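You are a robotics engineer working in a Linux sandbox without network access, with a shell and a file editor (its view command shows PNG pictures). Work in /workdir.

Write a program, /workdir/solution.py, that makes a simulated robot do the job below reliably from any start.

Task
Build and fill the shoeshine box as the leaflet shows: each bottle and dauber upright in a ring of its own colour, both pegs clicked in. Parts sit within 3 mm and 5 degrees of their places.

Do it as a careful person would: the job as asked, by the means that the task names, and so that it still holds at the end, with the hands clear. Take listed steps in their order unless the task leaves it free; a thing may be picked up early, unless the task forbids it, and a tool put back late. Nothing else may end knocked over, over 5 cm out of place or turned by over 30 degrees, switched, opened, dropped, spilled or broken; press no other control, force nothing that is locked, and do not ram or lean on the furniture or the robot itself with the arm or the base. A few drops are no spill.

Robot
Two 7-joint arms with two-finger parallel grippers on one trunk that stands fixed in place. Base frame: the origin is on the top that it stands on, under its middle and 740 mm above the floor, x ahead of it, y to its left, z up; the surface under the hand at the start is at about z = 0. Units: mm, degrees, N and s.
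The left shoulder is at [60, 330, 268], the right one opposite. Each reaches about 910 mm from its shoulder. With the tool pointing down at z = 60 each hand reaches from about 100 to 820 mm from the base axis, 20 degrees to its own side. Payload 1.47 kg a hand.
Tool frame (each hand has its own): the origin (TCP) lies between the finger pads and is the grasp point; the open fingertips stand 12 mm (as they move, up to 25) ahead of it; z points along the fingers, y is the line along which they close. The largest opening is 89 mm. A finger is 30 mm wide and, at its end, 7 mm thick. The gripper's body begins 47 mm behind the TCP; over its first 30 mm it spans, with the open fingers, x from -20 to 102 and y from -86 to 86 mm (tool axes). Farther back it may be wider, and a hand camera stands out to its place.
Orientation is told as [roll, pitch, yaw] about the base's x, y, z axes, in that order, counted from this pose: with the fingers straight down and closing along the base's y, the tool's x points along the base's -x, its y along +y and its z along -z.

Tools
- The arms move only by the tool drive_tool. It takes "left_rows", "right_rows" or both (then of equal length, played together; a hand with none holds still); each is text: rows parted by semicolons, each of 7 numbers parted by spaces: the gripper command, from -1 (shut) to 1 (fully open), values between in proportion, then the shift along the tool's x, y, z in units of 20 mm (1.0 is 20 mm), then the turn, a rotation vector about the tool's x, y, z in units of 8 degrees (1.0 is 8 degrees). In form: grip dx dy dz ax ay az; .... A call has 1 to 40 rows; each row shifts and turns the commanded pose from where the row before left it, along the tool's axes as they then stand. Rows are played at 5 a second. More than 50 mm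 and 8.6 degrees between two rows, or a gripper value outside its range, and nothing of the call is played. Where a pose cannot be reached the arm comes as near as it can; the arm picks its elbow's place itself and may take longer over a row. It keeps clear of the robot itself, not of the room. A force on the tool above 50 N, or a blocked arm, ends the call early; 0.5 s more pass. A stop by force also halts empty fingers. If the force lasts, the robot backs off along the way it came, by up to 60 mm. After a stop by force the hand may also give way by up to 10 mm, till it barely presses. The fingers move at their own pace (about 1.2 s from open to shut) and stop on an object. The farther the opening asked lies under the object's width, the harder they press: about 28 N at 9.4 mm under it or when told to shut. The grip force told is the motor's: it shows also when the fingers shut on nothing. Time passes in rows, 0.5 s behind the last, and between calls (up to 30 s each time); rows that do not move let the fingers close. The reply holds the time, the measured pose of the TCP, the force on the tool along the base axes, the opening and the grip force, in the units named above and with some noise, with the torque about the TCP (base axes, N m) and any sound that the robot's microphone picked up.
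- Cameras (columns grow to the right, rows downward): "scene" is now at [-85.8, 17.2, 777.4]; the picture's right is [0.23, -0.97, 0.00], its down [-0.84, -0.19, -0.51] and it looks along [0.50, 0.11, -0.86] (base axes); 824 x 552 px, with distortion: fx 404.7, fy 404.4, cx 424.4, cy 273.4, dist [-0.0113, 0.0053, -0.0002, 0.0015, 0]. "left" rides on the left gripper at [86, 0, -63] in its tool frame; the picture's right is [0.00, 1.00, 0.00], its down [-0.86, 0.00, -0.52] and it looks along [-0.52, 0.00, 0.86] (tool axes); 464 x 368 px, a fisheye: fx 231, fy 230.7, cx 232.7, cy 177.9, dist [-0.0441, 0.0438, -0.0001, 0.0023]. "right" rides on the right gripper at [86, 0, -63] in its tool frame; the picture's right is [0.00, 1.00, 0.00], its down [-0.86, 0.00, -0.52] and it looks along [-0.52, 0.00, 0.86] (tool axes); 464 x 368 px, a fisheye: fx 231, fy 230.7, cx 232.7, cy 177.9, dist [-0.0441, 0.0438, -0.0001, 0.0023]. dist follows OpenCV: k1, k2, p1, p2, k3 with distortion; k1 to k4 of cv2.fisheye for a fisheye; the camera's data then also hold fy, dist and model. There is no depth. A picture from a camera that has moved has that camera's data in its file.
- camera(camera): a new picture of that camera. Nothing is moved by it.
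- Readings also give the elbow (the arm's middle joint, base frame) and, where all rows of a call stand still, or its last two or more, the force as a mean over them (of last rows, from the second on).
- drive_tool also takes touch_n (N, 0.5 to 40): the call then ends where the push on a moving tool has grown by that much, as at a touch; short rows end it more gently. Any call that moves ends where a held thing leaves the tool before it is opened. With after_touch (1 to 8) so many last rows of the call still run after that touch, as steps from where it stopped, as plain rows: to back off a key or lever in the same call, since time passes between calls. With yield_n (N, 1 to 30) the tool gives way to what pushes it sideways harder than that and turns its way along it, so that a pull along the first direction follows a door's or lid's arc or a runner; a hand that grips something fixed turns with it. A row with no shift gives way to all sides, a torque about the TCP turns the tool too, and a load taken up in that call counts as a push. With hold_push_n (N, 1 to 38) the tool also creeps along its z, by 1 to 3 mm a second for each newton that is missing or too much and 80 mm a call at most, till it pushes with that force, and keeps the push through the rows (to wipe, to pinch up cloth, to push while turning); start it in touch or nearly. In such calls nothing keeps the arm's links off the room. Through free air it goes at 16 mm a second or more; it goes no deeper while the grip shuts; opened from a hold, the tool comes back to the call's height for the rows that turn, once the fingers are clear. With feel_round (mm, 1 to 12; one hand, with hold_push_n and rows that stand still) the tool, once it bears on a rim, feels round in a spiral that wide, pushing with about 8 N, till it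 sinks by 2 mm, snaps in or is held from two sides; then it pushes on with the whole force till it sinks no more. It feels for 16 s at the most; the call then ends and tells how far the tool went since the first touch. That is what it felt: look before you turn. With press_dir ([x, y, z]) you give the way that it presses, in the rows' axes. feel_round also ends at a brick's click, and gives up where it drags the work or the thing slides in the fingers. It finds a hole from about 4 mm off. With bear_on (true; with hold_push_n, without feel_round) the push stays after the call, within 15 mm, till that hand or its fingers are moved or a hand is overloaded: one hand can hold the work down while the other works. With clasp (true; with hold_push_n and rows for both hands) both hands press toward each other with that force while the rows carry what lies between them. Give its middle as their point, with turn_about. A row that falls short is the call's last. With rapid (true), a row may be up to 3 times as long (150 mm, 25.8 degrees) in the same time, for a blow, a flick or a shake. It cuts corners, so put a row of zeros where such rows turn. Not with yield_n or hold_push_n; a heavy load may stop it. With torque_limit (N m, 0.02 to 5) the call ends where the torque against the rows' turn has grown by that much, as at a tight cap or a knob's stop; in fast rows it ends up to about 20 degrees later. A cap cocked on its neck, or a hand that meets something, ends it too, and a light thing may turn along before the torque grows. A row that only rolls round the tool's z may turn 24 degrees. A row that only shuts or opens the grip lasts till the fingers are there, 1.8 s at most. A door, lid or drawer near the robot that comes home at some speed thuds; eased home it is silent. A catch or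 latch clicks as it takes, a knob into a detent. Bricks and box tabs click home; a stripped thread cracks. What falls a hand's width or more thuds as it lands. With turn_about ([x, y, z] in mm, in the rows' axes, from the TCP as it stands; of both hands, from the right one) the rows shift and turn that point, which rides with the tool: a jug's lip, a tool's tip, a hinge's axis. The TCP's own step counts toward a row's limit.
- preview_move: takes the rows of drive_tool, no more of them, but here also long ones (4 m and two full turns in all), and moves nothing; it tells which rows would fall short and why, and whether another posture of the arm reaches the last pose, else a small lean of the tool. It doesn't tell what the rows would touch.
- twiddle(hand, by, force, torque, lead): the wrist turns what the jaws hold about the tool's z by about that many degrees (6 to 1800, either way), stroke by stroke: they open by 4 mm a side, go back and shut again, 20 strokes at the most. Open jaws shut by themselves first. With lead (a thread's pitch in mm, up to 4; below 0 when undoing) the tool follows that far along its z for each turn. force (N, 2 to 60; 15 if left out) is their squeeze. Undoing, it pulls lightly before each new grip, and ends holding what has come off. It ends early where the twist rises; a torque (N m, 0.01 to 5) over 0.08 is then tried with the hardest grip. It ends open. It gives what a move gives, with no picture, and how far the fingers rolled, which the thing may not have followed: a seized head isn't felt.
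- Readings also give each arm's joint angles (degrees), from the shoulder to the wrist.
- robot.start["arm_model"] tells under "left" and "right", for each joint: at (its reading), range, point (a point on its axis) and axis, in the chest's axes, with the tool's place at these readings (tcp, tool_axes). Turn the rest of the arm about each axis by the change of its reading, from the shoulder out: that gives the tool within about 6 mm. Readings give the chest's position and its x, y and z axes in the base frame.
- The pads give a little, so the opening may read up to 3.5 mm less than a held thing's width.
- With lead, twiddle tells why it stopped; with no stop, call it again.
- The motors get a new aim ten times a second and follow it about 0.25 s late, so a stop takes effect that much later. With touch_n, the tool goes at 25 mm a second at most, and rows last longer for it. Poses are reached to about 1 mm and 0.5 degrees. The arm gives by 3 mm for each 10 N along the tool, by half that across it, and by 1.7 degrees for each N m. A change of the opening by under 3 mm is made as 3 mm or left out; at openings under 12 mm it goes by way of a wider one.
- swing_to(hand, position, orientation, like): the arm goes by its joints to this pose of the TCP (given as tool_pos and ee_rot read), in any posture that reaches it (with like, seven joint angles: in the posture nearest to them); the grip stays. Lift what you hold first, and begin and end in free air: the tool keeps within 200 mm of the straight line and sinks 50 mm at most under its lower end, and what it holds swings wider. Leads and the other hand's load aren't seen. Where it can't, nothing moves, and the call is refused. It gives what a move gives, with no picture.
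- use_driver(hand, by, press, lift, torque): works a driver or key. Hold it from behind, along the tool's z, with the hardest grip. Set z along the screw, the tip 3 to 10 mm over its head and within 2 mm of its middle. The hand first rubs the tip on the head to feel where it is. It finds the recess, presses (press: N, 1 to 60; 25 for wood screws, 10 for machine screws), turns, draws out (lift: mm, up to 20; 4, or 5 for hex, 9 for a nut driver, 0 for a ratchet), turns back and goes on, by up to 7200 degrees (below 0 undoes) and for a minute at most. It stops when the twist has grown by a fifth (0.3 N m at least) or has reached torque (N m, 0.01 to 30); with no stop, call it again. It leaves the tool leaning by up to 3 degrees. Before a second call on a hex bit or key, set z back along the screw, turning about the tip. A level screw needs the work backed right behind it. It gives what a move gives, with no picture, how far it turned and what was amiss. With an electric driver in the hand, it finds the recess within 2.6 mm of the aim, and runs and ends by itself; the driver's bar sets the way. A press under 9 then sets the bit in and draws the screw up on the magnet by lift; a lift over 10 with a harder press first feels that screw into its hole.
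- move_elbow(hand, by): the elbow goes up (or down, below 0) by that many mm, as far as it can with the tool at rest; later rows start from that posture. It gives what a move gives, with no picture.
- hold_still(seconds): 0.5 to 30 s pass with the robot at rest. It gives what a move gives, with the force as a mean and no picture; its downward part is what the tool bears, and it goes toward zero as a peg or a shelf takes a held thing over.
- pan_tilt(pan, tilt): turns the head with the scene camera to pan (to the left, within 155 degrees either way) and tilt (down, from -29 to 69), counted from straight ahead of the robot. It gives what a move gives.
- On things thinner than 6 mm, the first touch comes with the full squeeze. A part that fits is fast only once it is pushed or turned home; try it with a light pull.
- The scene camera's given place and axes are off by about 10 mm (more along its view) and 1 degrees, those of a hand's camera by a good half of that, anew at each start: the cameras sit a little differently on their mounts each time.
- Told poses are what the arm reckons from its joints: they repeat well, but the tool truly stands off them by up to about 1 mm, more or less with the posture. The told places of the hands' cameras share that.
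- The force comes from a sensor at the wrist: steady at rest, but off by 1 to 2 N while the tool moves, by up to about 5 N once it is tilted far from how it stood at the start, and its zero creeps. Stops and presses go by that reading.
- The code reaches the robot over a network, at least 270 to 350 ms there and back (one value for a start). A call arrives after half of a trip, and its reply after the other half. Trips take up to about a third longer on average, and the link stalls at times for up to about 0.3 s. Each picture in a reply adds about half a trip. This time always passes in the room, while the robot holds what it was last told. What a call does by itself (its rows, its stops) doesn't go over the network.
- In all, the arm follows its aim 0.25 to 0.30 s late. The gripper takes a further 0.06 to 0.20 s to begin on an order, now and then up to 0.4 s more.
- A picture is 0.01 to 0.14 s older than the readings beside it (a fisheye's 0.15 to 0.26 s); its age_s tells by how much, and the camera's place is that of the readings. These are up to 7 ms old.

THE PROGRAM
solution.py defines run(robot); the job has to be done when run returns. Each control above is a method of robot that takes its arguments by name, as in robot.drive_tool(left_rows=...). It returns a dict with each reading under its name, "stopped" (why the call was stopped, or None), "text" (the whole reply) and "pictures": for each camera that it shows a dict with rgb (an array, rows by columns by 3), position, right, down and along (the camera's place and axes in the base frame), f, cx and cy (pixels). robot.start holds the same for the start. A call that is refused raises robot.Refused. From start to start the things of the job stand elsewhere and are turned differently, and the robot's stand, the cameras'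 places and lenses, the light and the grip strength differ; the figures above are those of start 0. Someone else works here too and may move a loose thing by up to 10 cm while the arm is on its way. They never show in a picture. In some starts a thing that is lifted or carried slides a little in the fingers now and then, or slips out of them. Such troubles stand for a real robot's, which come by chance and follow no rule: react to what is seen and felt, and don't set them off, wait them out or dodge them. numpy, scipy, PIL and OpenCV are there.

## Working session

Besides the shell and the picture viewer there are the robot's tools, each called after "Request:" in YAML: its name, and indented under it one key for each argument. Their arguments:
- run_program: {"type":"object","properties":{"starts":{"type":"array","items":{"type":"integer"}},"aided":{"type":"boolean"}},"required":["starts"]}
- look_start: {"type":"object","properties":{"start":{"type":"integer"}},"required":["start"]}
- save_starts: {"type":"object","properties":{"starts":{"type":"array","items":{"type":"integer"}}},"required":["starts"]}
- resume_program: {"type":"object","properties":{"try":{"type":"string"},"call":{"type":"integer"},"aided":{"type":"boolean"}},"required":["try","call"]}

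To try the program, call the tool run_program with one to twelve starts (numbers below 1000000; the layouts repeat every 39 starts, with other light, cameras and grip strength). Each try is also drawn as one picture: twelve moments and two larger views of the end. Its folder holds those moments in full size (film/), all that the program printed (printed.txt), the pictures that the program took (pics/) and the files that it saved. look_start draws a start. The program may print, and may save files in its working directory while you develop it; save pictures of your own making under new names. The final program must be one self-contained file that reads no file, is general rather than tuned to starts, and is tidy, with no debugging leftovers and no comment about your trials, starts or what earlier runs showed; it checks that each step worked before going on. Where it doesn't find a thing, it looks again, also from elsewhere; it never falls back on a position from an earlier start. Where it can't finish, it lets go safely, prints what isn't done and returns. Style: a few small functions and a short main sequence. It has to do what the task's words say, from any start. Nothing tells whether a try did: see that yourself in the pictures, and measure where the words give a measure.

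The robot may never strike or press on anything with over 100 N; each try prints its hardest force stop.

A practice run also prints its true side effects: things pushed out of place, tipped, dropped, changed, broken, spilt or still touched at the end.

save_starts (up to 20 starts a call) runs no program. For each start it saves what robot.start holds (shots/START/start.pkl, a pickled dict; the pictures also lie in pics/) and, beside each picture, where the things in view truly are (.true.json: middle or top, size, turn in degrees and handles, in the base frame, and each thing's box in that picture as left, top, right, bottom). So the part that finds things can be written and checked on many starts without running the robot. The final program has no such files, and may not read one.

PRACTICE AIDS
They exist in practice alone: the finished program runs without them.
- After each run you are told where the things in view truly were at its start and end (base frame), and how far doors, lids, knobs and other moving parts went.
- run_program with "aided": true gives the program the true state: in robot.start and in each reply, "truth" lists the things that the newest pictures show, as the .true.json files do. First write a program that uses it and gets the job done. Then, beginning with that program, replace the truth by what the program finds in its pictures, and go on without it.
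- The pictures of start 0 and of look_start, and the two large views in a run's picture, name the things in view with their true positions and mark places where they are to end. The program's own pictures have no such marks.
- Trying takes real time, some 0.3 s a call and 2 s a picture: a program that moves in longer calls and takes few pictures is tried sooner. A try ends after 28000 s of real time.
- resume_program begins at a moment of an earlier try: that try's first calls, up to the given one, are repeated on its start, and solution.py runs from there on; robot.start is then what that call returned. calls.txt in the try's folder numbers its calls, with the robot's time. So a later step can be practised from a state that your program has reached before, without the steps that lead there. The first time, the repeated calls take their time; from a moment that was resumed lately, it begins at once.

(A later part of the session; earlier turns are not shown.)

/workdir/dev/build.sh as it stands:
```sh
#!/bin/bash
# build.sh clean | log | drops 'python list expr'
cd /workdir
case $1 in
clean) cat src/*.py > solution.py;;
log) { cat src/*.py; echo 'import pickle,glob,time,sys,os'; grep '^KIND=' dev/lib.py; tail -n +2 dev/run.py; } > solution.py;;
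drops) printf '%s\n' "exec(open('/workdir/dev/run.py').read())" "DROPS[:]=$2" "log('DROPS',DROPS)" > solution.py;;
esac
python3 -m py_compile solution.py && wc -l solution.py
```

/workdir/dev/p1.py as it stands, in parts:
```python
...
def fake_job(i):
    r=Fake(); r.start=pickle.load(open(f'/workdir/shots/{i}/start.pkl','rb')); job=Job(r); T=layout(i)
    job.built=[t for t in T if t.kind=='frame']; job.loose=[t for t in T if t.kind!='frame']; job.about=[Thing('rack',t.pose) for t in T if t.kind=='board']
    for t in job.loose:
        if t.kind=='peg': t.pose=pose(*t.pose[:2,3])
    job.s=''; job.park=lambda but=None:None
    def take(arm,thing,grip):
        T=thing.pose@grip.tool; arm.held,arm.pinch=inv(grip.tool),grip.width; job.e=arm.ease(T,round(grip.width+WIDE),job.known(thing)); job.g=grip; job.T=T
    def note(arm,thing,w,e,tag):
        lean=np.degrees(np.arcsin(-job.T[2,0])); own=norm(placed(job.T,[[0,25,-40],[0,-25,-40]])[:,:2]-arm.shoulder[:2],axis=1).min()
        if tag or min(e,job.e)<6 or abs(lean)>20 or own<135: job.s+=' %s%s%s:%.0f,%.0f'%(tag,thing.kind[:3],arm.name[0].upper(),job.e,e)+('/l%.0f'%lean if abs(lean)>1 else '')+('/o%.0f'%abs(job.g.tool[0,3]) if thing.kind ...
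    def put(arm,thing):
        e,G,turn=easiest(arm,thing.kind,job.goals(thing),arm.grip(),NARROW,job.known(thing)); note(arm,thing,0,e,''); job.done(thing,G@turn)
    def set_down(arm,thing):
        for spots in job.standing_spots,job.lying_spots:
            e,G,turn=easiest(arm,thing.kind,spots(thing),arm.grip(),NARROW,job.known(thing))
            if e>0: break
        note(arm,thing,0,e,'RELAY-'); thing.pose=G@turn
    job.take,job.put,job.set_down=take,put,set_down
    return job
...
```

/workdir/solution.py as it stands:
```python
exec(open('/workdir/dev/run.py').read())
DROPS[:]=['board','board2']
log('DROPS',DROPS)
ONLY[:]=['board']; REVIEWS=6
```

```bash
cd /workdir && cat src/c_see.py
```

```text
# ---------------------------------------------------------------- seeing

CAMERA = pose(86.25, 0, -63, pitch=-31.17) @ pose(yaw=90)


class Thing:
    def __init__(self, kind, T, colour=None):
        self.kind, self.pose, self.colour, self.shape = kind, T, colour, SHAPES[kind]
        self.hinge = np.eye(4)

    def __str__(self):
        return f'{self.colour} {self.kind}' if self.colour else self.kind

    def middle(self):
        return placed(self.pose, [0, 0, self.shape.height / 2])

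    def level(self):
        """Count the thing's steps from its middle, along the axes of the table."""
        self.hinge = inv(self.pose) @ pose(*self.middle())
        return self

    def join(self, part, T):
        """From now on count the edges of a part at T as this thing's own."""
        added = [placed(inv(self.pose) @ T, solid) for solid in part.shape.solids]
        self.shape = Shape(self.shape.solids + added, circles=self.shape.circles)

    def hides(self, points, eye):
        back = inv(self.pose)
        return self.shape.hides(placed(back, points), placed(back, eye))


class Picture:
    """A hand camera's picture. Its mount is the correction that leads from the told place to the true one."""

    def __init__(self, data, mount):
        self.data, self.mount, self.rgb = data, mount, data['rgb']
        self.told = pose(*data['position'])
        self.told[:3, :3] = Rotation.from_matrix(np.c_[data['right'], data['down'], data['along']]).as_matrix()
        self.light = (self.rgb.astype(np.float32) / 255) ** 1.3

    @property
    def pose(self):
        return self.told @ self.mount

    def project(self, points):
        d = self.data
        x, y, z = np.moveaxis(placed(inv(self.pose), points), -1, 0)
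        r = np.hypot(x, y) + 1e-9
        angle = np.minimum(np.arctan2(r, z), 1.5)
        scale = angle * np.polyval(np.r_[d['dist'][::-1], 1], angle ** 2) / r
        return np.stack([d['cx'] + d['f'] * x * scale, d['cy'] + d['fy'] * y * scale], -1)

    def frame(self, opening):
        """Mark where the picture shows neither the hand nor the dark rim of the lens."""
        self.open = np.zeros(self.rgb.shape[:2], np.uint8)
        cv2.circle(self.open, (int(self.data['cx']), int(self.data['cy'])), 236, 1, -1)
        self.open[:4] = self.open[-4:] = self.open[:, :4] = self.open[:, -4:] = 0
        return self.leave_out(moved(self.told @ inv(CAMERA), hand_balls(opening)))

    def leave_out(self, spheres):
        local = placed(inv(self.pose), spheres[:, :3])
        ahead = local[:, 2] > spheres[:, 3] + 12
        size = 1.1 * self.data['f'] * np.arcsin(spheres[ahead, 3] / norm(local[ahead], axis=1)) + 3
        for (u, v), r in zip(self.project(spheres[ahead, :3]), size):
            cv2.circle(self.open, (int(u), int(v)), int(r), 0, -1)
        return self

    def balance(self):
        """Tints (red over green, green over blue, brightness) as they differ from the grey of the table."""
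        self.leave_out(np.vstack([MAST, COLUMNS]))
        table = self.project(np.array(list(product(range(0, 700, 8), range(-600, 600, 8), [0]))))
        red, green, blue = np.log(cv2.GaussianBlur(self.rgb, (0, 0), .6).astype(np.float32) + 8).transpose(2, 0, 1)
        self.tints = np.dstack([red - green, green - blue, np.maximum(np.maximum(red, green), blue)])
        seen, grey = sample(self.tints, table[sample(self.open, table) > 0]), np.zeros(3)
        for _ in range(3):
            off = norm((seen - grey)[:, :2], axis=1)
            grey = np.median(seen[off <= np.quantile(off, .35)], axis=0)
        self.tints -= np.float32(grey)
        self.likes = {}
        return self

    def like(self, material):
        """How much each pixel looks like this material."""
        if material not in self.likes:
            middle, spread = np.float32(MATERIALS[material])
            self.likes[material] = 1 / (1 + (((self.tints - middle) ** 2) @ spread ** -2) ** 3)
        return self.likes[material]

    def beside(self, things):
        """Where the picture shows none of these things."""
        free = self.open.copy()
        for thing in things:
            for solid in thing.shape.solids:
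                corners = placed(thing.pose, np.vstack(solid))
                hull = cv2.convexHull(self.project(np.vstack(corners + corners[:, None]) / 2).round().astype(np.int32))
                cv2.fillConvexPoly(free, hull, 0)
                cv2.polylines(free, [hull], True, 0, 2)
        return free

    def match(self, thing, others, reach):
        """For points on the thing's edges: how their pixel moves with them, the gap to an edge, and its strength."""
        eye = self.pose[:3, 3]
        edges = thing.shape.edges(placed(inv(thing.pose), eye))
        points, ways = placed(thing.pose, edges[:, :3]), edges[:, 3:] @ thing.pose[:3, :3].T
        pixels = self.project(points)
        seen = sample(self.open, pixels) > 0
        for other in others:
            if other is not thing:
                seen[seen] = ~other.hides(points[seen], eye)
        points, ways, pixels = points[seen], ways[seen], pixels[seen]
        slope = self.project(points[:, None] + np.eye(3)) - pixels[:, None]
        way = np.einsum('ni,nij->nj', ways, slope)
        way /= norm(way, axis=1, keepdims=True) + 1e-9
        across = way[:, ::-1] * [-1, 1]
        aside, ahead = [abs(a @ pixels.T - (a * pixels).sum(1, keepdims=True)) for a in (across, way)]
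        lone = ~((aside > .5) & (aside < 3) & (ahead < 2.2)).any(1) | (reach > 3)
        gap, strength = self.nearest_edge(pixels[lone], way[lone], across[lone], reach)
        return points[lone], np.einsum('nij,nj->ni', slope[lone], across[lone]), gap, strength

    def nearest_edge(self, pixels, way, across, reach):
        steps = np.arange(-reach - 2, reach + 2.1, .5)
        line = pixels[:, None] + steps[:, None] * across[:, None]
        light = sum(sample(self.light, line + k * way[:, None], cv2.INTER_CUBIC) for k in (-1.2, 0, 1.2)) / 3
        light = light * 200 / (abs(light).mean((1, 2), keepdims=True) + 1e-3) ** .23
        rise = norm(light[:, 4:] + light[:, 3:-1] - light[:, 1:-3] - light[:, :-4], axis=2) / 5
        steps, rows, expected = steps[3:-3], np.arange(len(pixels)), np.zeros(len(pixels))
        if reach > 4:
            shifts = np.array([s for s in product(steps[::2], repeat=2) if norm(s) <= steps[-1]])
            votes = np.minimum(rise, 20)[rows, np.rint(2 * (shifts @ across.T - steps[0])).astype(int) + 1].sum(1)
            expected = across @ shifts[np.argmax(votes * (1 - .1 * norm(shifts, axis=1) / reach))]
        peaks = (rise[:, 1:-1] >= rise[:, :-2]) & (rise[:, 1:-1] > rise[:, 2:])
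        worth = peaks * np.sqrt(rise[:, 1:-1]) * np.exp(-((steps - expected[:, None]) / min(reach, 4)) ** 2)
        best = worth.argmax(1)
        a, b, c = rise[rows, best], rise[rows, best + 1], rise[rows, best + 2]
        gap = steps[best] + np.clip(.25 * (a - c) / (a - 2 * b + c - 1e-9), -.5, .5)
        return gap, np.clip((b - 4) / 10, 0, 1) * peaks[rows, best]


def sample(image, pixels, method=cv2.INTER_NEAREST):
    if not pixels.size:
        return np.zeros(pixels.shape[:-1] + image.shape[2:])
    values = cv2.remap(image, pixels.reshape(len(pixels), -1, 2).astype(np.float32), None, method)
    return values.reshape(pixels.shape[:-1] + image.shape[2:])


def levers(T, points, pulls):
    """How the pulls at these points grow with a step of the body at pose T."""
    pulls = pulls @ T[:3, :3]
    return np.c_[pulls, np.radians(np.cross(placed(inv(T), points), pulls))]


def fit(slacks, pictures, others=(), reaches=(10, 4, 2, 2), mount_slack=(0,) * 6):
    """Move the things, each within its slack, till their edges lie on those in the pictures.

    Gives for each thing the share of its edges that were found there.
    """
    things = list(slacks)
    firmness = 1 / (np.concatenate([*slacks.values(), mount_slack]) + 1e-3) ** 2
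    gone = np.zeros(len(firmness))
    for reach in reaches:
        blocks = []
        for picture, (k, thing) in product(pictures, enumerate(things)):
            points, pulls, gap, strength = picture.match(thing, {*things, *others}, reach)
            block = np.zeros((len(gap), len(gone)))
            block[:, 6 * k:6 * k + 6] = levers(thing.pose @ thing.hinge, points, pulls)
            block[:, -6:] = -levers(picture.pose, points, pulls)
            blocks.append((block, gap, strength, np.full(len(gap), k)))
        slope, gap, strength, owner = map(np.concatenate, zip(*blocks))
        step = np.zeros(len(gone))
        for width in reach * np.array([1, .5, .25, .2, .2]):
            weighted = slope.T * strength / (1 + ((slope @ step - gap) / width) ** 2)
            step = np.linalg.solve(weighted @ slope + np.diag(firmness), weighted @ gap - firmness * gone)
        gone += step
        for thing, own in zip(things, step.reshape(-1, 6)):
            thing.pose = thing.pose @ thing.hinge @ screw(own) @ inv(thing.hinge)
        pictures[0].mount[:] = pictures[0].mount @ screw(step[-6:])
    found = (strength > .2) & (abs(slope @ step - gap) < 1)
    return [found[owner == k].sum() / max((owner == k).sum(), 25) for k in range(len(things))]


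# ---------------------------------------------------------------- finding

MATERIALS = {  # the middle and the spread of their tints
    'oak': ((.31, .35, 0), (.13, .16, 1)), 'walnut': ((.33, .24, -.3), (.14, .17, 1)),
    'pine': ((.17, .33, .15), (.11, .15, .7)), 'brass': ((.25, .85, 0), (.22, .36, 1)),
    'paper': ((.05, .08, .5), (.12, .14, .33)), 'black': ((.02, 0, -1.2), (.13, .13, .9)),
    'brown': ((.37, .22, -.4), (.16, .17, .9)), 'red': ((.95, .03, 0), (.42, .17, 1)),
    'blue': ((-.24, -.48, -.2), (.25, .28, 1)),
}
STANDING = {  # materials, or None for the thing's own colour, and the heights where they show
    'frame': (('walnut', 11), ('walnut', 125)), 'plate': (('pine', 7),), 'rest': (('walnut', 15), ('brass', 26)),
    'bar': (('oak', 23),), 'board': (('oak', 49),), 'block': (('pine', 31),), 'leaflet': (('paper', 8),),
    'bottle': ((None, 86), (None, 55)), 'dauber': ((None, 78), ('pine', 34)), 'peg': (('brass', 36),),
}
LYING = {  # the same for fallen things, and from where to where along the thing
    'bottle': ((None, 18, 42, 87), ('paper', 18, 17, 42), (None, 18, 0, 17)), 'peg': (('brass', 7),),
    'dauber': ((None, 12, 55, 86), ('pine', 12, 16, 55), ('black', 12, 0, 16)), 'board': (('oak', 7),),
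}
FALLEN = {'bottle': pose(-44, 0, 17.8, pitch=90), 'dauber': pose(-43, 0, 11.8, pitch=90),
          'peg': pose(-20, 0, 3.8, pitch=80), 'board': pose(0, 25, 4, roll=90)}
COLOURS = ('black', 'brown', 'red', 'blue')
ROUND = ('bottle', 'dauber', 'peg')
YAWS = {'plate': range(0, 360, 4), 'rest': range(0, 360, 4), 'frame': range(0, 180, 3), 'bar': range(0, 180, 3),
        'board': range(0, 180, 2), 'block': range(0, 180, 10), 'leaflet': range(-30, 31, 2)}
TABLE = (-40, 800, -800, 800)
CELL = 2.5


def layer(pictures, masks, material, z, area):
    """From above: how much the pictures agree that this material is at height z."""
    size = [int((area[k + 1] - area[k]) / CELL / 4) for k in (0, 2)]
    x, y = np.meshgrid(*[area[2 * k] + (np.arange(size[k]) * 4 + 1.5) * CELL for k in (0, 1)])
    total, views = 0, .4
    for picture, mask in zip(pictures, masks):
        pixels = cv2.resize(picture.project(np.dstack([x, y, z + 0 * x])), None, fx=4, fy=4)
        total, views = total + sample(mask * picture.like(material), pixels, cv2.INTER_LINEAR), views + sample(mask, pixels)
    return np.float32(total / views)


def stencil(shape, rest, z, low=0, high=999):
    """From above: weights for the resting shape's section at height z, and against a band around it."""
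    reach = int(norm(placed(rest, shape.lines[:, :3])[:, :2], axis=1).max() / CELL) + 6
    x, y = np.meshgrid(*[np.arange(-reach, reach + 1) * CELL] * 2)
    own = placed(inv(rest), np.dstack([x, y, z + 0 * x]))
    inside = shape.contains(own) & (own[..., 2] > low) & (own[..., 2] < high)
    band = ndimage.binary_dilation(inside, iterations=5) & ~ndimage.binary_dilation(inside)
    return np.float32(inside / inside.sum() - band / band.sum())


def spot(thing, pictures, known, area=TABLE, foot=0, fallen=False):
    """Put the thing where the pictures look most like it, apart from the known things. Gives the likeness."""
    rest, looks = (FALLEN[thing.kind], LYING[thing.kind]) if fallen else (pose(), STANDING[thing.kind])
    masks, best = [p.beside(known) for p in pictures], -1
    pairs = [(layer(pictures, masks, material or thing.colour, foot + where[0], area), stencil(thing.shape, rest, *where))
             for material, *where in looks]
    for yaw in YAWS.get(thing.kind, range(0, 360, 10) if fallen else [0]):
        turn = cv2.getRotationMatrix2D((len(pairs[0][1]) // 2,) * 2, -yaw, 1)
        score = np.mean([cv2.filter2D(seen, -1, cv2.warpAffine(weights, turn, weights.shape), borderType=cv2.BORDER_REPLICATE)
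                         for seen, weights in pairs], axis=0)
        _, top, _, (u, v) = cv2.minMaxLoc(score)
        if top > best:
            best, thing.pose = top, pose(area[0] + u * CELL, area[2] + v * CELL, foot, yaw) @ rest
    return best


def find(thing, pictures, known):
    """Find a thing that stands on the table, or a board in its rack. Gives whether it is clearly seen there."""
    likeness = spot(thing, pictures, known, foot=6 * (thing.kind == 'board'))
    share = fit({thing.level(): (10, 10, 0, 0, 0, 0 if thing.kind in ROUND else 5)}, pictures, known, (5, 3, 2))[0]
    return likeness + share + 2 * cover(thing, pictures) > (.75 if thing.kind == 'peg' else 1.25)


def cover(thing, pictures):
    """How much more the pictures show the thing's materials within its outline than just outside."""
    inside, outside = [0], [0]
    for picture in pictures:
        like = np.max([picture.like(m or thing.colour) for m, *_ in STANDING[thing.kind] + LYING.get(thing.kind, ())], axis=0)
        own = picture.open - picture.beside([thing])
        inside.append(like[own > 0])
        outside.append(like[cv2.dilate(own, np.ones((7, 7))) * picture.open > own])
    return np.hstack(inside).mean() - np.hstack(outside).mean()


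def around(points, margin):
    return np.clip(np.c_[np.min(points, 0) - margin, np.max(points, 0) + margin][:2].T, TABLE[::2], TABLE[1::2]).T.ravel()


def search(thing, pictures, known, hunches, area):
    """Find a thing that may stand, lie or lean on something. Gives how well its edges and colours fit there."""
    guesses, middle, results = list(hunches), pose(z=thing.shape.height / 2), []
    for foot, fallen in product((0, 12, 46), {False, thing.kind in FALLEN}):
        spot(thing, pictures, [t for t in known if not foot or t.kind not in ('frame', 'plate', 'rack')], area, foot, fallen)
        guesses.append(thing.pose)
    for T, (pitch, roll) in product(guesses, [(0, 0), (0, 180), (0, 25), (0, -25), (20, 0), (-20, 0)]):
        thing.pose = T @ middle @ pose(pitch=pitch, roll=roll) @ inv(middle)
        share = fit({thing.level(): (10, 10, 10, 15, 15, 10)}, pictures, known, (10, 6, 4, 4))[0]
        points = placed(thing.pose, thing.shape.lines[:, :3])
        bulk = np.vstack([points, .25 * points + .75 * thing.middle()])
        inside = sum(t.shape.contains(placed(inv(t.pose), bulk), 2.5).mean() for t in known)
        sunk, in_robot = max(0, -points[:, 2].min()), clearance(np.r_[thing.middle(), 0][None], []) < -10
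        results.append((share + 2 * cover(thing, pictures) - 4 * inside - sunk / 25 - in_robot, pose(z=sunk) @ thing.pose))
    score, T = max(results, key=lambda r: r[0])
    thing.pose = T @ pose(yaw=np.degrees(np.arctan2(T[2, 1], T[2, 0])) * (thing.kind in ROUND))
    if thing.kind == 'board' and T[2, 2] < 0:
        thing.pose = T @ middle @ pose(roll=180) @ inv(middle)
    return score
```

```bash
cd /workdir && cat src/d_arm.py src/e_plan.py
```

```text
# ---------------------------------------------------------------- arms

CRUISE = 290
OUT_OF_REACH = 'out of reach'


class Arm:
    def __init__(self, robot, name, side):
        self.robot, self.name, self.side, self.model = robot, name, side, robot.start['arm_model'][name]
        self.chest = pose(*robot.start['chest position'])
        self.shoulder = placed(self.chest, self.model['point'][0])
        self.mount, self.opening, self.barred = np.eye(4), 89, []
        self.held = self.pinch = None
        self.read(robot.start)

    def read(self, reply):
        own = {key[len(self.name) + 1:]: value for key, value in reply.items() if key.startswith(self.name)}
        self.tool = pose(*own['tool_pos'], *own['ee_rot'][::-1]) @ pose(pitch=180)
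        self.joints, self.force = np.array(own['joint angles']), np.array(own['wrist_force'])
        self.width, self.reply = own['grip_width'], reply
        return reply['stopped']

    def chain(self, joints):
        """The tool's pose, and a point and the axis of each joint, at these angles."""
        T, points, axes = self.chest, [], []
        for point, axis, turn in zip(self.model['point'], np.array(self.model['axis']), joints - self.model['at']):
            points.append(placed(T, point))
            axes.append(T[:3, :3] @ axis)
            T = T @ screw(np.r_[point, axis * turn]) @ screw(np.r_[np.negative(point), 0, 0, 0])
        return T @ np.r_[np.c_[np.transpose(self.model['tool_axes']), self.model['tcp']], [[0, 0, 0, 1]]], points, axes

    def own(self, x, y, z, yaw, lean):
        """A pose that is given for the left arm, on this arm's side."""
        return downward(x, self.side * y, z, self.side * yaw, lean)

    def bearing(self, T):
        x, y, _ = T[:3, 3] - self.shoulder
        return np.degrees(np.arctan2(y, x))

    def twist(self, T):
        return wrapped(yaw_of(T) - self.bearing(T))

    def posture(self, T):
        """Joint angles that give this pose with the elbow straight above."""
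        joints = np.array([-self.side * self.bearing(T), -10, 0, 120, 0, 70, self.side * self.twist(T)])
        free = [0, 1, 3, 4, 5, 6]
        for _ in range(30):
            tool, points, axes = self.chain(joints)
            miss = np.r_[T[:3, 3] - tool[:3, 3], 3.5 * tool[:3, :3] @ between(tool, T)[3:]]
            if norm(miss) < .1:
                break
            slope = np.c_[np.radians(np.cross(axes, tool[:3, 3] - points)), 3.5 * np.array(axes)].T[:, free]
            step = np.linalg.solve(slope.T @ slope + .03 * np.eye(6), slope.T @ miss)
            joints[free] += step * min(1, 20 / abs(step).max())
        return joints

    def call(self, control, **arguments):
        """Gives why the call was stopped or refused, if it was."""
        try:
            return self.read(control(**arguments))
        except self.robot.Refused:
            return OUT_OF_REACH

    def swing(self, T):
        turn = Rotation.from_matrix((T @ pose(pitch=180))[:3, :3]).as_euler('xyz', degrees=True)
        return self.call(self.robot.swing_to, hand=self.name, position=T[:3, 3].tolist(),
                         orientation=turn.tolist(), like=self.posture(T).tolist())

    def rows(self, route, pace):
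        steps = []
        for way in map(between, (self.tool, *route), route):
            count = int(max(norm(way[:3]) / pace, norm(way[3:]) / min(pace, 7))) + 1
            steps += [between(screw(way * k / count), screw(way * (k + 1) / count)) for k in range(count)]
        rows = [' '.join(f'{v:.5f}' for v in (self.opening / 44.5 - 1, *step[:3] / 20, *step[3:] / 8)) for step in steps]
        return [{self.name + '_rows': '; '.join(rows[k:k + 40])} for k in range(0, len(rows), 40)]

    def move(self, *route, pace=45, **options):
        """Go straight through these poses, by pace mm a row."""
        for rows in self.rows(route, pace):
            if stopped := self.call(self.robot.drive_tool, **rows, **options):
                return stopped

    def lower(self, T, force, pace=3, via=()):
        """Go gently towards a pose till something resists. Gives how far above it the tool has stopped."""
        self.move(*via, T, pace=pace, touch_n=force)
        return self.tool[2, 3] - T[2, 3]

    def wipe(self, *route, force=4, pace=.6, **options):
        """Go slowly through these poses, pushing down all the way and sinking in where it can."""
        return self.move(*route, pace=pace, hold_push_n=force, press_dir=(-self.tool[2, :3]).tolist(), **options)

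    def fingers(self, opening):
        self.opening = opening
        return self.move(self.tool)

    def holds(self):
        return self.opening == 0 and self.width > 4

    def grip(self):
        return Grip(inv(self.held), self.pinch)

    def rise(self):
        return self.move(backed(self.tool), above(backed(self.tool))) if self.tool[2, 3] < CRUISE - 10 else None

    def hub(self, T, bearings=(-50, 45), least=290):
        """The pose like T from which the arm can swing clear of the mast, its own column and the leaflet."""
        bearing = self.bearing(T)
        safe = self.side * np.clip(self.side * bearing, *bearings)
        reach = np.clip(norm(T[:2, 3] - self.shoulder[:2]), least, 420)
        hub = pose(*self.shoulder[:2], CRUISE + 15, safe) @ pose(reach, yaw=-bearing)
        hub[:3, :3] = hub[:3, :3] @ T[:3, :3]
        return hub

    def travel(self, *route):
        """Go high over the table to a place above this route, if the hand can follow it from there."""
        T, stopped = route[-1], self.rise()
        if not stopped and norm((self.hub(self.tool) - self.tool)[:2, 3]) > 30:
            stopped = self.move(self.hub(self.tool))
        stopped = stopped or self.swing(self.hub(T))
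        if stopped == OUT_OF_REACH:
            stopped = self.move(upright(self.tool)) or self.swing(upright(self.hub(T)))
        if not stopped and abs(self.bearing(self.tool) - self.bearing(T)) > 8:
            stopped = self.swing(self.hub(T, (-120, 120), 220))
        if stopped == OUT_OF_REACH or not stopped and not self.reaches(above(route[0]), *route):
            self.barred.append(T)
            return OUT_OF_REACH
        return stopped or self.move(above(route[0]))

    def reaches(self, *route):
        return 'every row is in reach' in self.robot.preview_move(**self.rows(route, 45)[0])

    def span(self, T):
        """How far the wrist is from the shoulder."""
        arm = placed(T, [0, 0, -247]) - self.shoulder
        return np.hypot(arm @ T[:3, 2], norm(np.cross(arm, T[:3, 2])) - 76)

    def ease(self, T, opening, things):
        """The room in mm that the hand has at T, less something for a cramped or stretched arm."""
        spheres = moved(T, hand_balls(opening))
        lowest = (spheres[:, 2] - spheres[:, 3]).min()
        if lowest < -1 or T[2, 2] > -.4:
            return -99
        near, far, twist = self.span(T), self.span(above(T)), abs(self.twist(T))
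        knuckles = placed(T, [[0, 25, -40], [0, -25, -40]])[:, :2]
        own, other = distance.cdist(self.shoulder[:2] * [[1, 1], [1, -1]], knuckles).min(1)
        barred = any(abs(between(T, B)).max() < 10 for B in self.barred)
        if barred or near < 100 or far > 630 or twist > 160 or own < 116 or other < 170:
            return -99
        outward = T[:3, 2] @ pose(yaw=self.bearing(T))[:3, 0]
        strain = np.maximum([150 - near, far - 590, twist - 135, 4 * (140 - own), 220 - other, 50 * (outward - .55)], 0).sum()
        return min(clearance(spheres, things), 4 * (lowest + 1)) - strain / 12

    def look(self):
        """A picture, placed by the last reading of the tool, which has to be at rest."""
        data = self.robot.camera(camera=self.name)['pictures'][self.name]
        return Picture({**data, 'position': (self.tool @ CAMERA)[:3, 3]}, self.mount).frame(round(self.width))


def above(T):
    return pose(z=max(CRUISE - T[2, 3], 0)) @ T


def backed(T):
    """The pose from which the open fingers come down to T, within the plane between them."""
    up = np.cross(T[:3, 1], np.cross([0, 0, 1], T[:3, 1]))
    return pose(*30 * up / norm(up)) @ T


def upright(T):
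    return downward(*T[:2, 3], CRUISE + 90, yaw_of(T))


def clearance(spheres, things, most=12):
    centres, radii = spheres[:, :3], spheres[:, 3]
    gaps = [distance.cdist(centres, MAST[:, :3]) - MAST[:, 3] - 10, distance.cdist(centres[:, :2], COLUMNS[[0, -1], :2]) - 66]
    least = min(most, (np.hstack(gaps).min(1) - radii).min())
    for thing in things:
        local = placed(inv(thing.pose), centres)
        near = (norm(local[:, :2], axis=1) - radii < thing.shape.radius + most) & (local[:, 2] - radii < thing.shape.height + most)
        if near.any():
            least = min(least, (thing.shape.depth(local[near]).max(2).min(1) - radii[near]).min())
    return least


# ---------------------------------------------------------------- planning

PINCH = {  # where the fingers take each kind of standing thing, and its width there
    'board': ((0, 0, 33), 8), 'plate': ((0, -7, 17), 15.6), 'bottle': ((0, 0, 74), 29.7), 'dauber': ((0, 0, 70), 17.2),
    'bar': ((0, 0, 32.5), 13.6), 'peg': ((0, 0, 40.5), 17.8), 'rest': ((-20, 3.9, 12), 57),
}
WAISTS = {  # the same for fallen things (x is up, z runs along them), and how far the fingers reach below that place
    'bottle': [(pose(z=36), 35.6, 10), (pose(z=36), 35.6, 4)], 'dauber': [(pose(z=29), 23.6, 9)],
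    'peg': [(pose(z=34), 17.8, 7), (pose(z=12), 7.7, 3.5)],
    'board': [(pose(x, 0, 25, 90, 0, 90), 50, dip) for x in (55, -55, 85, -85, 112, -112) for dip in (9, 2.5)],
}
WIDE, NARROW = 16, 8
Grip = namedtuple('Grip', 'tool width cost', defaults=[0])  # the tool's pose in the thing's own axes
Plan = namedtuple('Plan', 'worth arm thing grip')


def turns(kind):
    """The turns after which a thing looks the same."""
    return [pose(yaw=a) for a in range(0, 360, 15 if kind in ROUND else 180 if kind in ('board', 'bar') else 360)]


def top_grips(kind):
    (x, y, z), width = PINCH[kind]
    yaws = {'plate': range(0, 360, 15), 'rest': (0, 180)}.get(kind, [0])
    shifts = range(-90, 91, 30) if kind == 'board' else [0]
    leans = range(-45, 46, 15) if kind in RING_Y else range(-30, 31, 15)
    for yaw, shift, lean in product(yaws, shifts, leans):
        slant = np.sin(np.radians(lean))
        on_pad = pose((12 if kind in RING_Y else -16) * slant, 0, 10 - 6 * abs(slant) - tip_ahead(width))
        cost = abs(lean) / 10 + abs(shift) / 20 + (kind == 'plate') * abs(yaw % 180 - 90) / 30
        yield Grip(downward(x + shift, y, z, yaw, lean) @ on_pad, width, cost)


def side_grips(kind):
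    for (waist, width, dip), lean, yaw in product(WAISTS.get(kind, []), (0, 30, -30, 45, -45), (0, 180)):
        tips = waist @ pose(-dip, pitch=90 - lean) @ downward(15 * np.sign(lean), 0, 0, yaw)
        yield Grip(tips @ pose(z=-tip_ahead(width)), width, abs(lean) / 15 + abs(waist[0, 3]) / 50 - dip / 3)


def easiest(arm, kind, poses, grip, spare, things):
    """How easy this grip is at best, at which of these poses of the thing, and after which of its turns."""
    options = [(arm.ease(T @ turn @ grip.tool, round(grip.width + spare), things), T, turn)
               for T in poses for turn in turns(kind)]
    return max(options, key=lambda o: o[0] - abs(arm.twist(o[1] @ o[2] @ grip.tool)) / 400, default=(-99, None, None))


def plan(arms, thing, grips, goals, things):
    """The best arm and grip to bring a thing to one of these poses."""
    others, best = [t for t in things if t is not thing], Plan(-99, None, thing, None)
    for grip, arm in product(sorted(grips, key=lambda g: g.cost), arms):
        if best.worth > 13 - grip.cost:
            break
        taking, T, turn = easiest(arm, thing.kind, [thing.pose], grip, WIDE, others)
        setting = easiest(arm, thing.kind, goals, grip, NARROW, others)[0] if taking > 0 else 0
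        worth = min(taking, setting) + max(taking, setting) / 6 - grip.cost - norm(T[:2, 3] - arm.shoulder[:2]) / 1000
        if setting > 0 and worth > best.worth:
            best = Plan(worth, arm, thing, grip._replace(tool=turn @ grip.tool))
    return best


def fingertips(arms, points, others):
    """The best arm and pose to set the shut fingertips on these points, one after another. Gives its ease too."""
    def worth(arm, yaw, lean):
        route = [downward(*point, yaw, lean) @ pose(-11 * np.sign(lean), 0, -tip_ahead(0)) for point in points]
        ease = min(arm.ease(T, 0, others) for T in route)
        return min(ease, 3) - abs(lean) / 15 - norm(between(arm.tool, route[0])) / 1000, arm, route

    return max((worth(*option) for option in product(arms, range(0, 360, 30), (0, 15, -15))), key=lambda w: w[0])


def room(thing, T, others, most):
    edges = thing.shape.lines[::len(thing.shape.lines) // 40, :4] * [1, 1, 1, 0]
    return clearance(moved(T, np.vstack([edges, edges * [1, 0, 0, 0] + [0, 0, thing.shape.height / 2, 0]])), others, most)


def plan_drag(arms, thing, others):
    """The best arm, and the route of its fingertips, to draw a fallen thing over the table to where a grip reaches it."""
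    x, y, _ = thing.pose[:3, 2 * (thing.kind in ROUND)]
    heading, top, best = np.degrees(np.arctan2(y, x)), thing.middle() + [0, 0, 5], (-99, None, None)
    flat, now = pose(*top[:2], yaw=heading) @ FALLEN.get(thing.kind, pose()), room(thing, thing.pose, others, 0)
    for length, turn in product((35, 70, 110, 160), range(0, 360, 180 if thing.kind in ROUND else 15)):
        shifts = np.linspace(0, length * pose(yaw=heading + turn)[:3, 0], 9)
        if min(room(thing, pose(*shift) @ thing.pose, others, 0) for shift in shifts) > now - 2:
            ease, arm, route = fingertips(arms, top + shifts[::4], others)
            T = pose(*shifts[-1]) @ flat
            after = plan(arms, Thing(thing.kind, T), [*side_grips(thing.kind), *top_grips(thing.kind)], [T], others).worth
            worth = np.clip(after, -10, 6) + room(thing, T, others, 30) / 5 - length / 50
            if ease > 0 and worth > best[0]:
                best = worth, arm, route
    return best[1:]


def free_spots(thing, others, rest, yaws):
    """The poses on the table between the arms that leave the most room around the thing."""
    spots = [pose(x, y, yaw=yaw) @ rest for x, y, yaw in product(range(170, 480, 30), range(-240, 241, 30), yaws)]
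    rooms = np.array([room(thing, T, others, 80) for T in spots])
    order = np.argsort([abs(T[1, 3]) / 20 for T in spots] - rooms)
    return [spots[k] for k in order if rooms[k] > 5][:12]
```

```bash
cd /workdir && cat dev/run.py dev/s.sh dev/l.sh; nproc
```

```text
exec(open('/workdir/dev/lib.py').read())
import traceback
LOG=open('log.txt','w'); N=[0]; TRUTH={}; TIME={}; SEEN={}; JOB=[None]; T0=time.time()
def log(*a): print(*a,file=LOG,flush=True)
def f1(v): return '['+' '.join('%.1f'%x for x in np.ravel(v))+']'
class Spy:
    def __init__(s,r): s.r=r; s.start=r.start; s.Refused=r.Refused
    def __getattr__(s,k):
        def call(**kw):
            N[0]+=1
            t0=time.time()
            try: r=getattr(s.r,k)(**kw); TIME[k]=TIME.get(k,0)+np.array([1,time.time()-t0])
            except s.r.Refused as e: log(N[0],k,'REFUSED',e); raise
            if r.get('truth'): TRUTH['t']=r['truth']; changes(r['truth'])
            h='left' if 'left_rows' in kw or kw.get('hand')=='left' else 'right'
            opt={a:b for a,b in kw.items() if not a.endswith('rows') and a!='press_dir'}
            if 'feel_round' in kw: log('  ',N[0],{a:b for a,b in r.items() if not a.startswith(('left','right','chest','head','text','pict','truth'))})
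            snd={a:b for a,b in r.items() if a=='heard'}
            if k=='drive_tool' and (opt or r['stopped']) or snd: log('  ',N[0],h[0],opt,f1(r[h+'_tool_pos']),'F',f1(r[h+'_wrist_force']),'M',r[h+'_moment'],'w',r[h+'_grip_width'],snd or '',(r['stopped'] or '')[:160])
            elif r.get('stopped'): log('  ',N[0],k,r['stopped'])
            elif k=='preview_move' and 'every row is in reach' not in r: log('  ',N[0],r['text'][:300])
            return r
        return call
ALL=[]
def changes(ts):
    for t in ts:
        if t['name'] not in KIND or any(o['name']==t['name'] and norm(np.subtract(o['centre'],t['centre']))<15 for o in ALL): continue
        if t['foot_top_z'][0]<9:
            if JOB[0] and len(ALL)>15: log(N[0],'NEWPLACE',t['name'],t['centre'],t['foot_top_z'],t['yaw'],'tools',*[f1(a.tool[:3,3]) for a in JOB[0].arms])
            ALL.append(t)
def true_err(t):
    c=[o for o in TRUTH.get('t',[]) if KIND.get(o['name'])==t.kind]
    if not c: return ''
    o=min(c,key=lambda o:norm(o['centre']-t.middle())); e=t.middle()-o['centre']
    return ' err%s'%f1(e)+(' tilt%.0f/%.0f'%(np.degrees(np.arccos(np.clip(t.pose[2,2],-1,1))),o['tilt']) if t.kind in ROUND or o['tilt']>3 else ' %.1f'%((yaw_of(t.pose)-o['yaw']+90)%180-90))
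QUIET=[0]
_fit=fit
def fit(slacks,pictures,others=(),*a,**k):
    before={t:t.pose for t in slacks}; r=_fit(slacks,pictures,others,*a,**k)
    if len(pictures)<5 and not QUIET[0]:
        log('  ',N[0],'fit%d'%len(pictures),' | '.join('%s %s q%.2f%s'%(t,f1(between(before[t]@t.hinge,t.pose@t.hinge)),q,true_err(t)) for t,q in zip(slacks,r)))
        p=pictures[-1]; old=SEEN.setdefault(N[0],[p.open,{}]); old[1].update({t:(before[t],slacks[t]) for t in slacks if t not in old[1]})
        pickle.dump((p.data,p.mount,old[0],[(t.kind,t.colour,old[1].get(t,[t.pose])[0],t.pose,t.hinge,old[1].get(t,[0,None])[1]) for t in {*old[1],*others}]),open('fit%03d.pkl'%N[0],'wb'))
    return r
_search=search
def search(thing,pictures,known,hunches,*a):
    QUIET[0]=1; t0=time.time(); r=_search(thing,pictures,known,hunches,*a); QUIET[0]=0
    log(N[0],'search%d'%len(pictures),thing,'q%.2f'%r,f1(thing.middle()),true_err(thing),'%.0fs'%(time.time()-t0))
    pickle.dump(([(p.data,p.mount) for p in pictures],(thing.kind,thing.colour,thing.pose),[(t.kind,t.colour,t.pose) for t in known],hunches,a,TRUTH.get('t')),open('search%03d_%s.pkl'%(N[0],str(thing).replace(' ','')),'wb'))
    return r
def dump(s): pickle.dump(([(t.kind,t.colour,t.pose,t.hinge) for t in s.built],[(t.kind,t.colour,t.pose,t.hinge) for t in s.about],[(t.kind,t.colour,t.pose,t.hinge) for t in s.loose],[{k:v for k,v in vars(a).items() if k in('mount','opening','model','held','pinch')} for a in s.arms],s.loose.index(s.last) if s.last in s.loose else None),open('state%03d.pkl'%N[0],'wb'))
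def traced(name):
    f=getattr(Job,name)
    def g(s,*a,**k):
        JOB[0]=s
        def show(x):
            if isinstance(x,Grip):
                T=a[1].pose@x.tool; return '%s twist%.0f lean%.0f w%.0f'%(f1(T[:3,3]),a[0].twist(T),np.degrees(np.arcsin(-T[2,0])),x.width)
            return x.name if isinstance(x,Arm) else '' if isinstance(x,np.ndarray) else x
        log(N[0],name,*[show(x) for x in a if not isinstance(x,list)])
        try: return f(s,*a,**k)
        except Failed as e: log(N[0],name,'FAILED',e); raise
        finally:
            dump(s)
            if name=='survey': log('mounts',*[f1(between(np.eye(4),a.mount)) for a in s.arms])
    setattr(Job,name,g)
for _n in('survey','take','put','set_down','hand_over','review','drag','press'): traced(_n)
DROPS=[]; RNG=np.random.default_rng()
_put=Job.put
def put(s,arm,thing):
    key=thing.kind+('2' if thing.kind not in DROPS and any(t.kind==thing.kind for t in s.built) else '')
    if key in DROPS:
        DROPS.remove(key); T=pose(z=-RNG.uniform(0,60))@above(arm.tool); arm.move(T)
        if RNG.random()<.5: arm.move(above(T))
        G=arm.hub(s.goals(thing)[0]); d=(G-arm.tool)[:2,3]; d=d/norm(d)*RNG.uniform(0,14)
        rows='; '.join('%.3f %.4f %.4f %.4f 0 0 0'%((arm.pinch+6)/44.5-1,*(arm.tool[:3,:3].T@[*d,0]/20)) for _ in range(4))
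        arm.call(arm.robot.drive_tool,**{arm.name+'_rows':rows}); arm.robot.hold_still(seconds=1); arm.fingers(0); log(N[0],'DROPPED',thing,f1(arm.tool[:3,3]),f1(d)); raise Failed('dropped on purpose')
    return _put(s,arm,thing)
Job.put=put
_fi=Arm.fingers
def fingers(s,w):
    r=_fi(s,w); log('  ',N[0],'fingers',w,'->',s.width,r or ''); return r
Arm.fingers=fingers
_in=Job.insert
def insert(s,arm,thing,base,seat,turn,legs):
    r=_in(s,arm,thing,base,seat,turn,legs); log(N[0],'insert',r,f1(between(base.pose@seat@turn,arm.tool@arm.held))); return r
Job.insert=insert
_lo=Arm.lower
def lower(s,T,*a):
    r=_lo(s,T,*a); log('  ',N[0],'lower %.1f'%r); return r
Arm.lower=lower
_run=run; REVIEWS=5; ONLY=[]
_build=Job.build
Job.build=lambda s,kind: (not ONLY or kind in ONLY) and _build(s,kind)
def run(robot):
    try: _run(Spy(robot))
    finally: log('END',N[0],'real %.0f'%(time.time()-T0),TIME)
def resumed(robot,name,n):
    b,a,l,arms,*last=pickle.load(open('/workdir/runs/%s/state%03d.pkl'%(name,n),'rb')); spy=Spy(robot); N[0]=n
    spy.start=dict(robot.start,arm_model={'left':arms[0]['model'],'right':arms[1]['model']}); job=Job(spy); JOB[0]=job
    def mk(k,c,T,h): t=Thing(k,T,c); t.hinge=h; return t
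    job.built,job.about,job.loose=[[mk(*x) for x in g] for g in(b,a,l)]
    for arm,d in zip(job.arms,arms): vars(arm).update(d); arm.read(spy.start)
    if last and last[0] is not None: job.last=job.loose[last[0]]
    return job
def truth_of(kind,near):
    return min([o for o in TRUTH['t'] if KIND.get(o['name'])==kind],key=lambda o:norm(np.subtract(o['centre'],near[:3,3])))
def bench(robot,name,n,count,size=(1.5,1.5,.5),seed=0,job=None):
    job=job or resumed(robot,name,n); arm=[a for a in job.arms if a.holds()][0]; thing=job.last; rng=np.random.default_rng(seed); w=Job.watch; res=[]
    def watch(s,arm,thing,base,pictures):
        r=w(s,arm,thing,base,pictures)
        if len(pictures)==2:
            e=rng.choice([-1,1],3)*size*rng.uniform(.5,1,3); F=s.part('frame').pose; F=pose(*arm.tool[:2,3],0,yaw_of(F)); s.shift_box(F@pose(e[0],e[1],yaw=e[2])@inv(F)); log(N[0],'INJECT',f1(e))
        return r
    Job.watch=watch
    for k in range(count):
        n0=N[0]; ok=job.insert(arm,thing,*job.approach(arm,thing)); res.append((bool(ok),n0)); arm.move(pose(z=55)@arm.tool,pace=8)
    Job.watch=w; print(thing,res); return job,arm,thing
#!/bin/bash
# s.sh RUN : compact summary per try
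for d in /workdir/runs/$1*; do echo "== $(basename $d) $(tail -1 $d/log.txt | cut -c1-20)"; awk '/^[0-9]+ (take|set_down|hand_over|review|drag)/&&!/FAILED/{ if($2=="take") printf "%s%s:%s%s",sep,$1,substr($3,1,1),($5~/^\[/?substr($4,1,3):substr($4,1,3)"-"substr($5,1,1)); else printf " %s:%s",$1,toupper($2); sep=" "} /^[0-9]+ insert/{if($3!="True")printf "!"} /FAILED|REFUSED|heard.: .[^s]|left the|leaves|DROPPED|^[0-9]+ search|force on the tool (is|rose|went)/{printf "\n   %s\n",substr($0,1,170)} END{print ""}' $d/log.txt | grep -v '^ *$'; done
#!/bin/bash
# l.sh RUN FROM TO
d=/workdir/runs/$1; [ -d $d ] || d=$(ls -d /workdir/runs/$1* | head -1)
awk -v a=${2:-0} -v b=${3:-99999} '$1+0>=a&&$1+0<=b' $d/log.txt | sed -E -e "s/stopped in row ([0-9]*) \([a-z]* hand\): the force on the tool changed.*/TOUCH\1/" -e "s/-?\b0\.0\b/0/g; s/ +/ /g; s/\{'touch_n': /t/; s/\}//" | cut -c1-${W:-200}
2
```

```bash
cd /workdir && sed -i 's/job.s=.., job.park=lambda but=None:None/&/; s/job.park=lambda but=None:None/job.park=lambda but=None:None; job.press=lambda *a:None/' dev/p1.py && time python3 dev/p1.py 2>&1 | cut -c1-160
```

```text
0 2s  boaR:11,12/l-30 dauL:8,7/l30/r127
1 2s  boaR:11,12/l-30 pegR:2,11/l15/r120
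2 2s  boaR:11,12/l-30 dauL:8,12/l15/r133
3 3s  dauL:5,11/l15
4 2s  boaR:11,12/l-30 boaR:6,12
5 2s  botL:9,11/l15/r133
6 2s 
7 2s  boaR:11,12/l-30 boaR:5,12/l-30/r122 dauL:9,11/l15/r134
8 2s  boaR:11,12/l-30
9 2s  boaR:11,12/l-30
10 2s  boaR:11,12/l-30
11 2s  boaR:11,12/l-30 boaR:5,12/l-30/r122 botL:9,12/l15/r133 dauL:9,8/l30/r132
12 4s  boaR:11,12/l-30 RELAY-boaR:11,12/l30/o62 botL:12,12/l30
13 2s  boaR:11,12/l-30 botL:7,12/l15/r129 pegR:6,12/l30/r121
14 2s  boaR:11,12/l-30
15 2s 
16 3s  boaR:11,12/l-30 botL:11,8/l-45 dauL:8,6/l30/r127
17 2s  boaR:6,10
18 2s 
19 2s 
20 2s 
21 4s  boaR:11,12/l-30 RELAY-boaR:11,12/l30/o62
22 2s  dauL:8,11/l15/r131
23 3s  boaR:11,12/l-30 botL:12,12/l30
24 2s  boaR:11,12/l-30
25 2s 
26 2s  boaR:11,12/l-30
27 2s  boaR:11,12/l-30
28 2s  boaR:11,12/l-30
29 2s  boaR:11,12/l-30 boaR:5,12/l-30/r122
30 2s 
31 2s  boaR:11,12/l-30 boaR:5,12/l-30/r122
32 2s 
33 2s  boaR:11,12/l-30 dauL:9,12/l15/r135
34 3s  boaR:6,12
35 2s  boaR:11,12/l-30 botL:12,12/l30
36 3s  boaR:11,12/l-30 boaR:9,11/l-30/r133 pegR:12,12/l30
37 2s 
38 2s  botL:9,12/l15/r135
real	1m28.040s
user	1m37.173s
sys	0m0.468s
```

```bash
cd /workdir && cp -r src dev/src_v6 && dev/build.sh log
```

```text
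1328 solution.py
```

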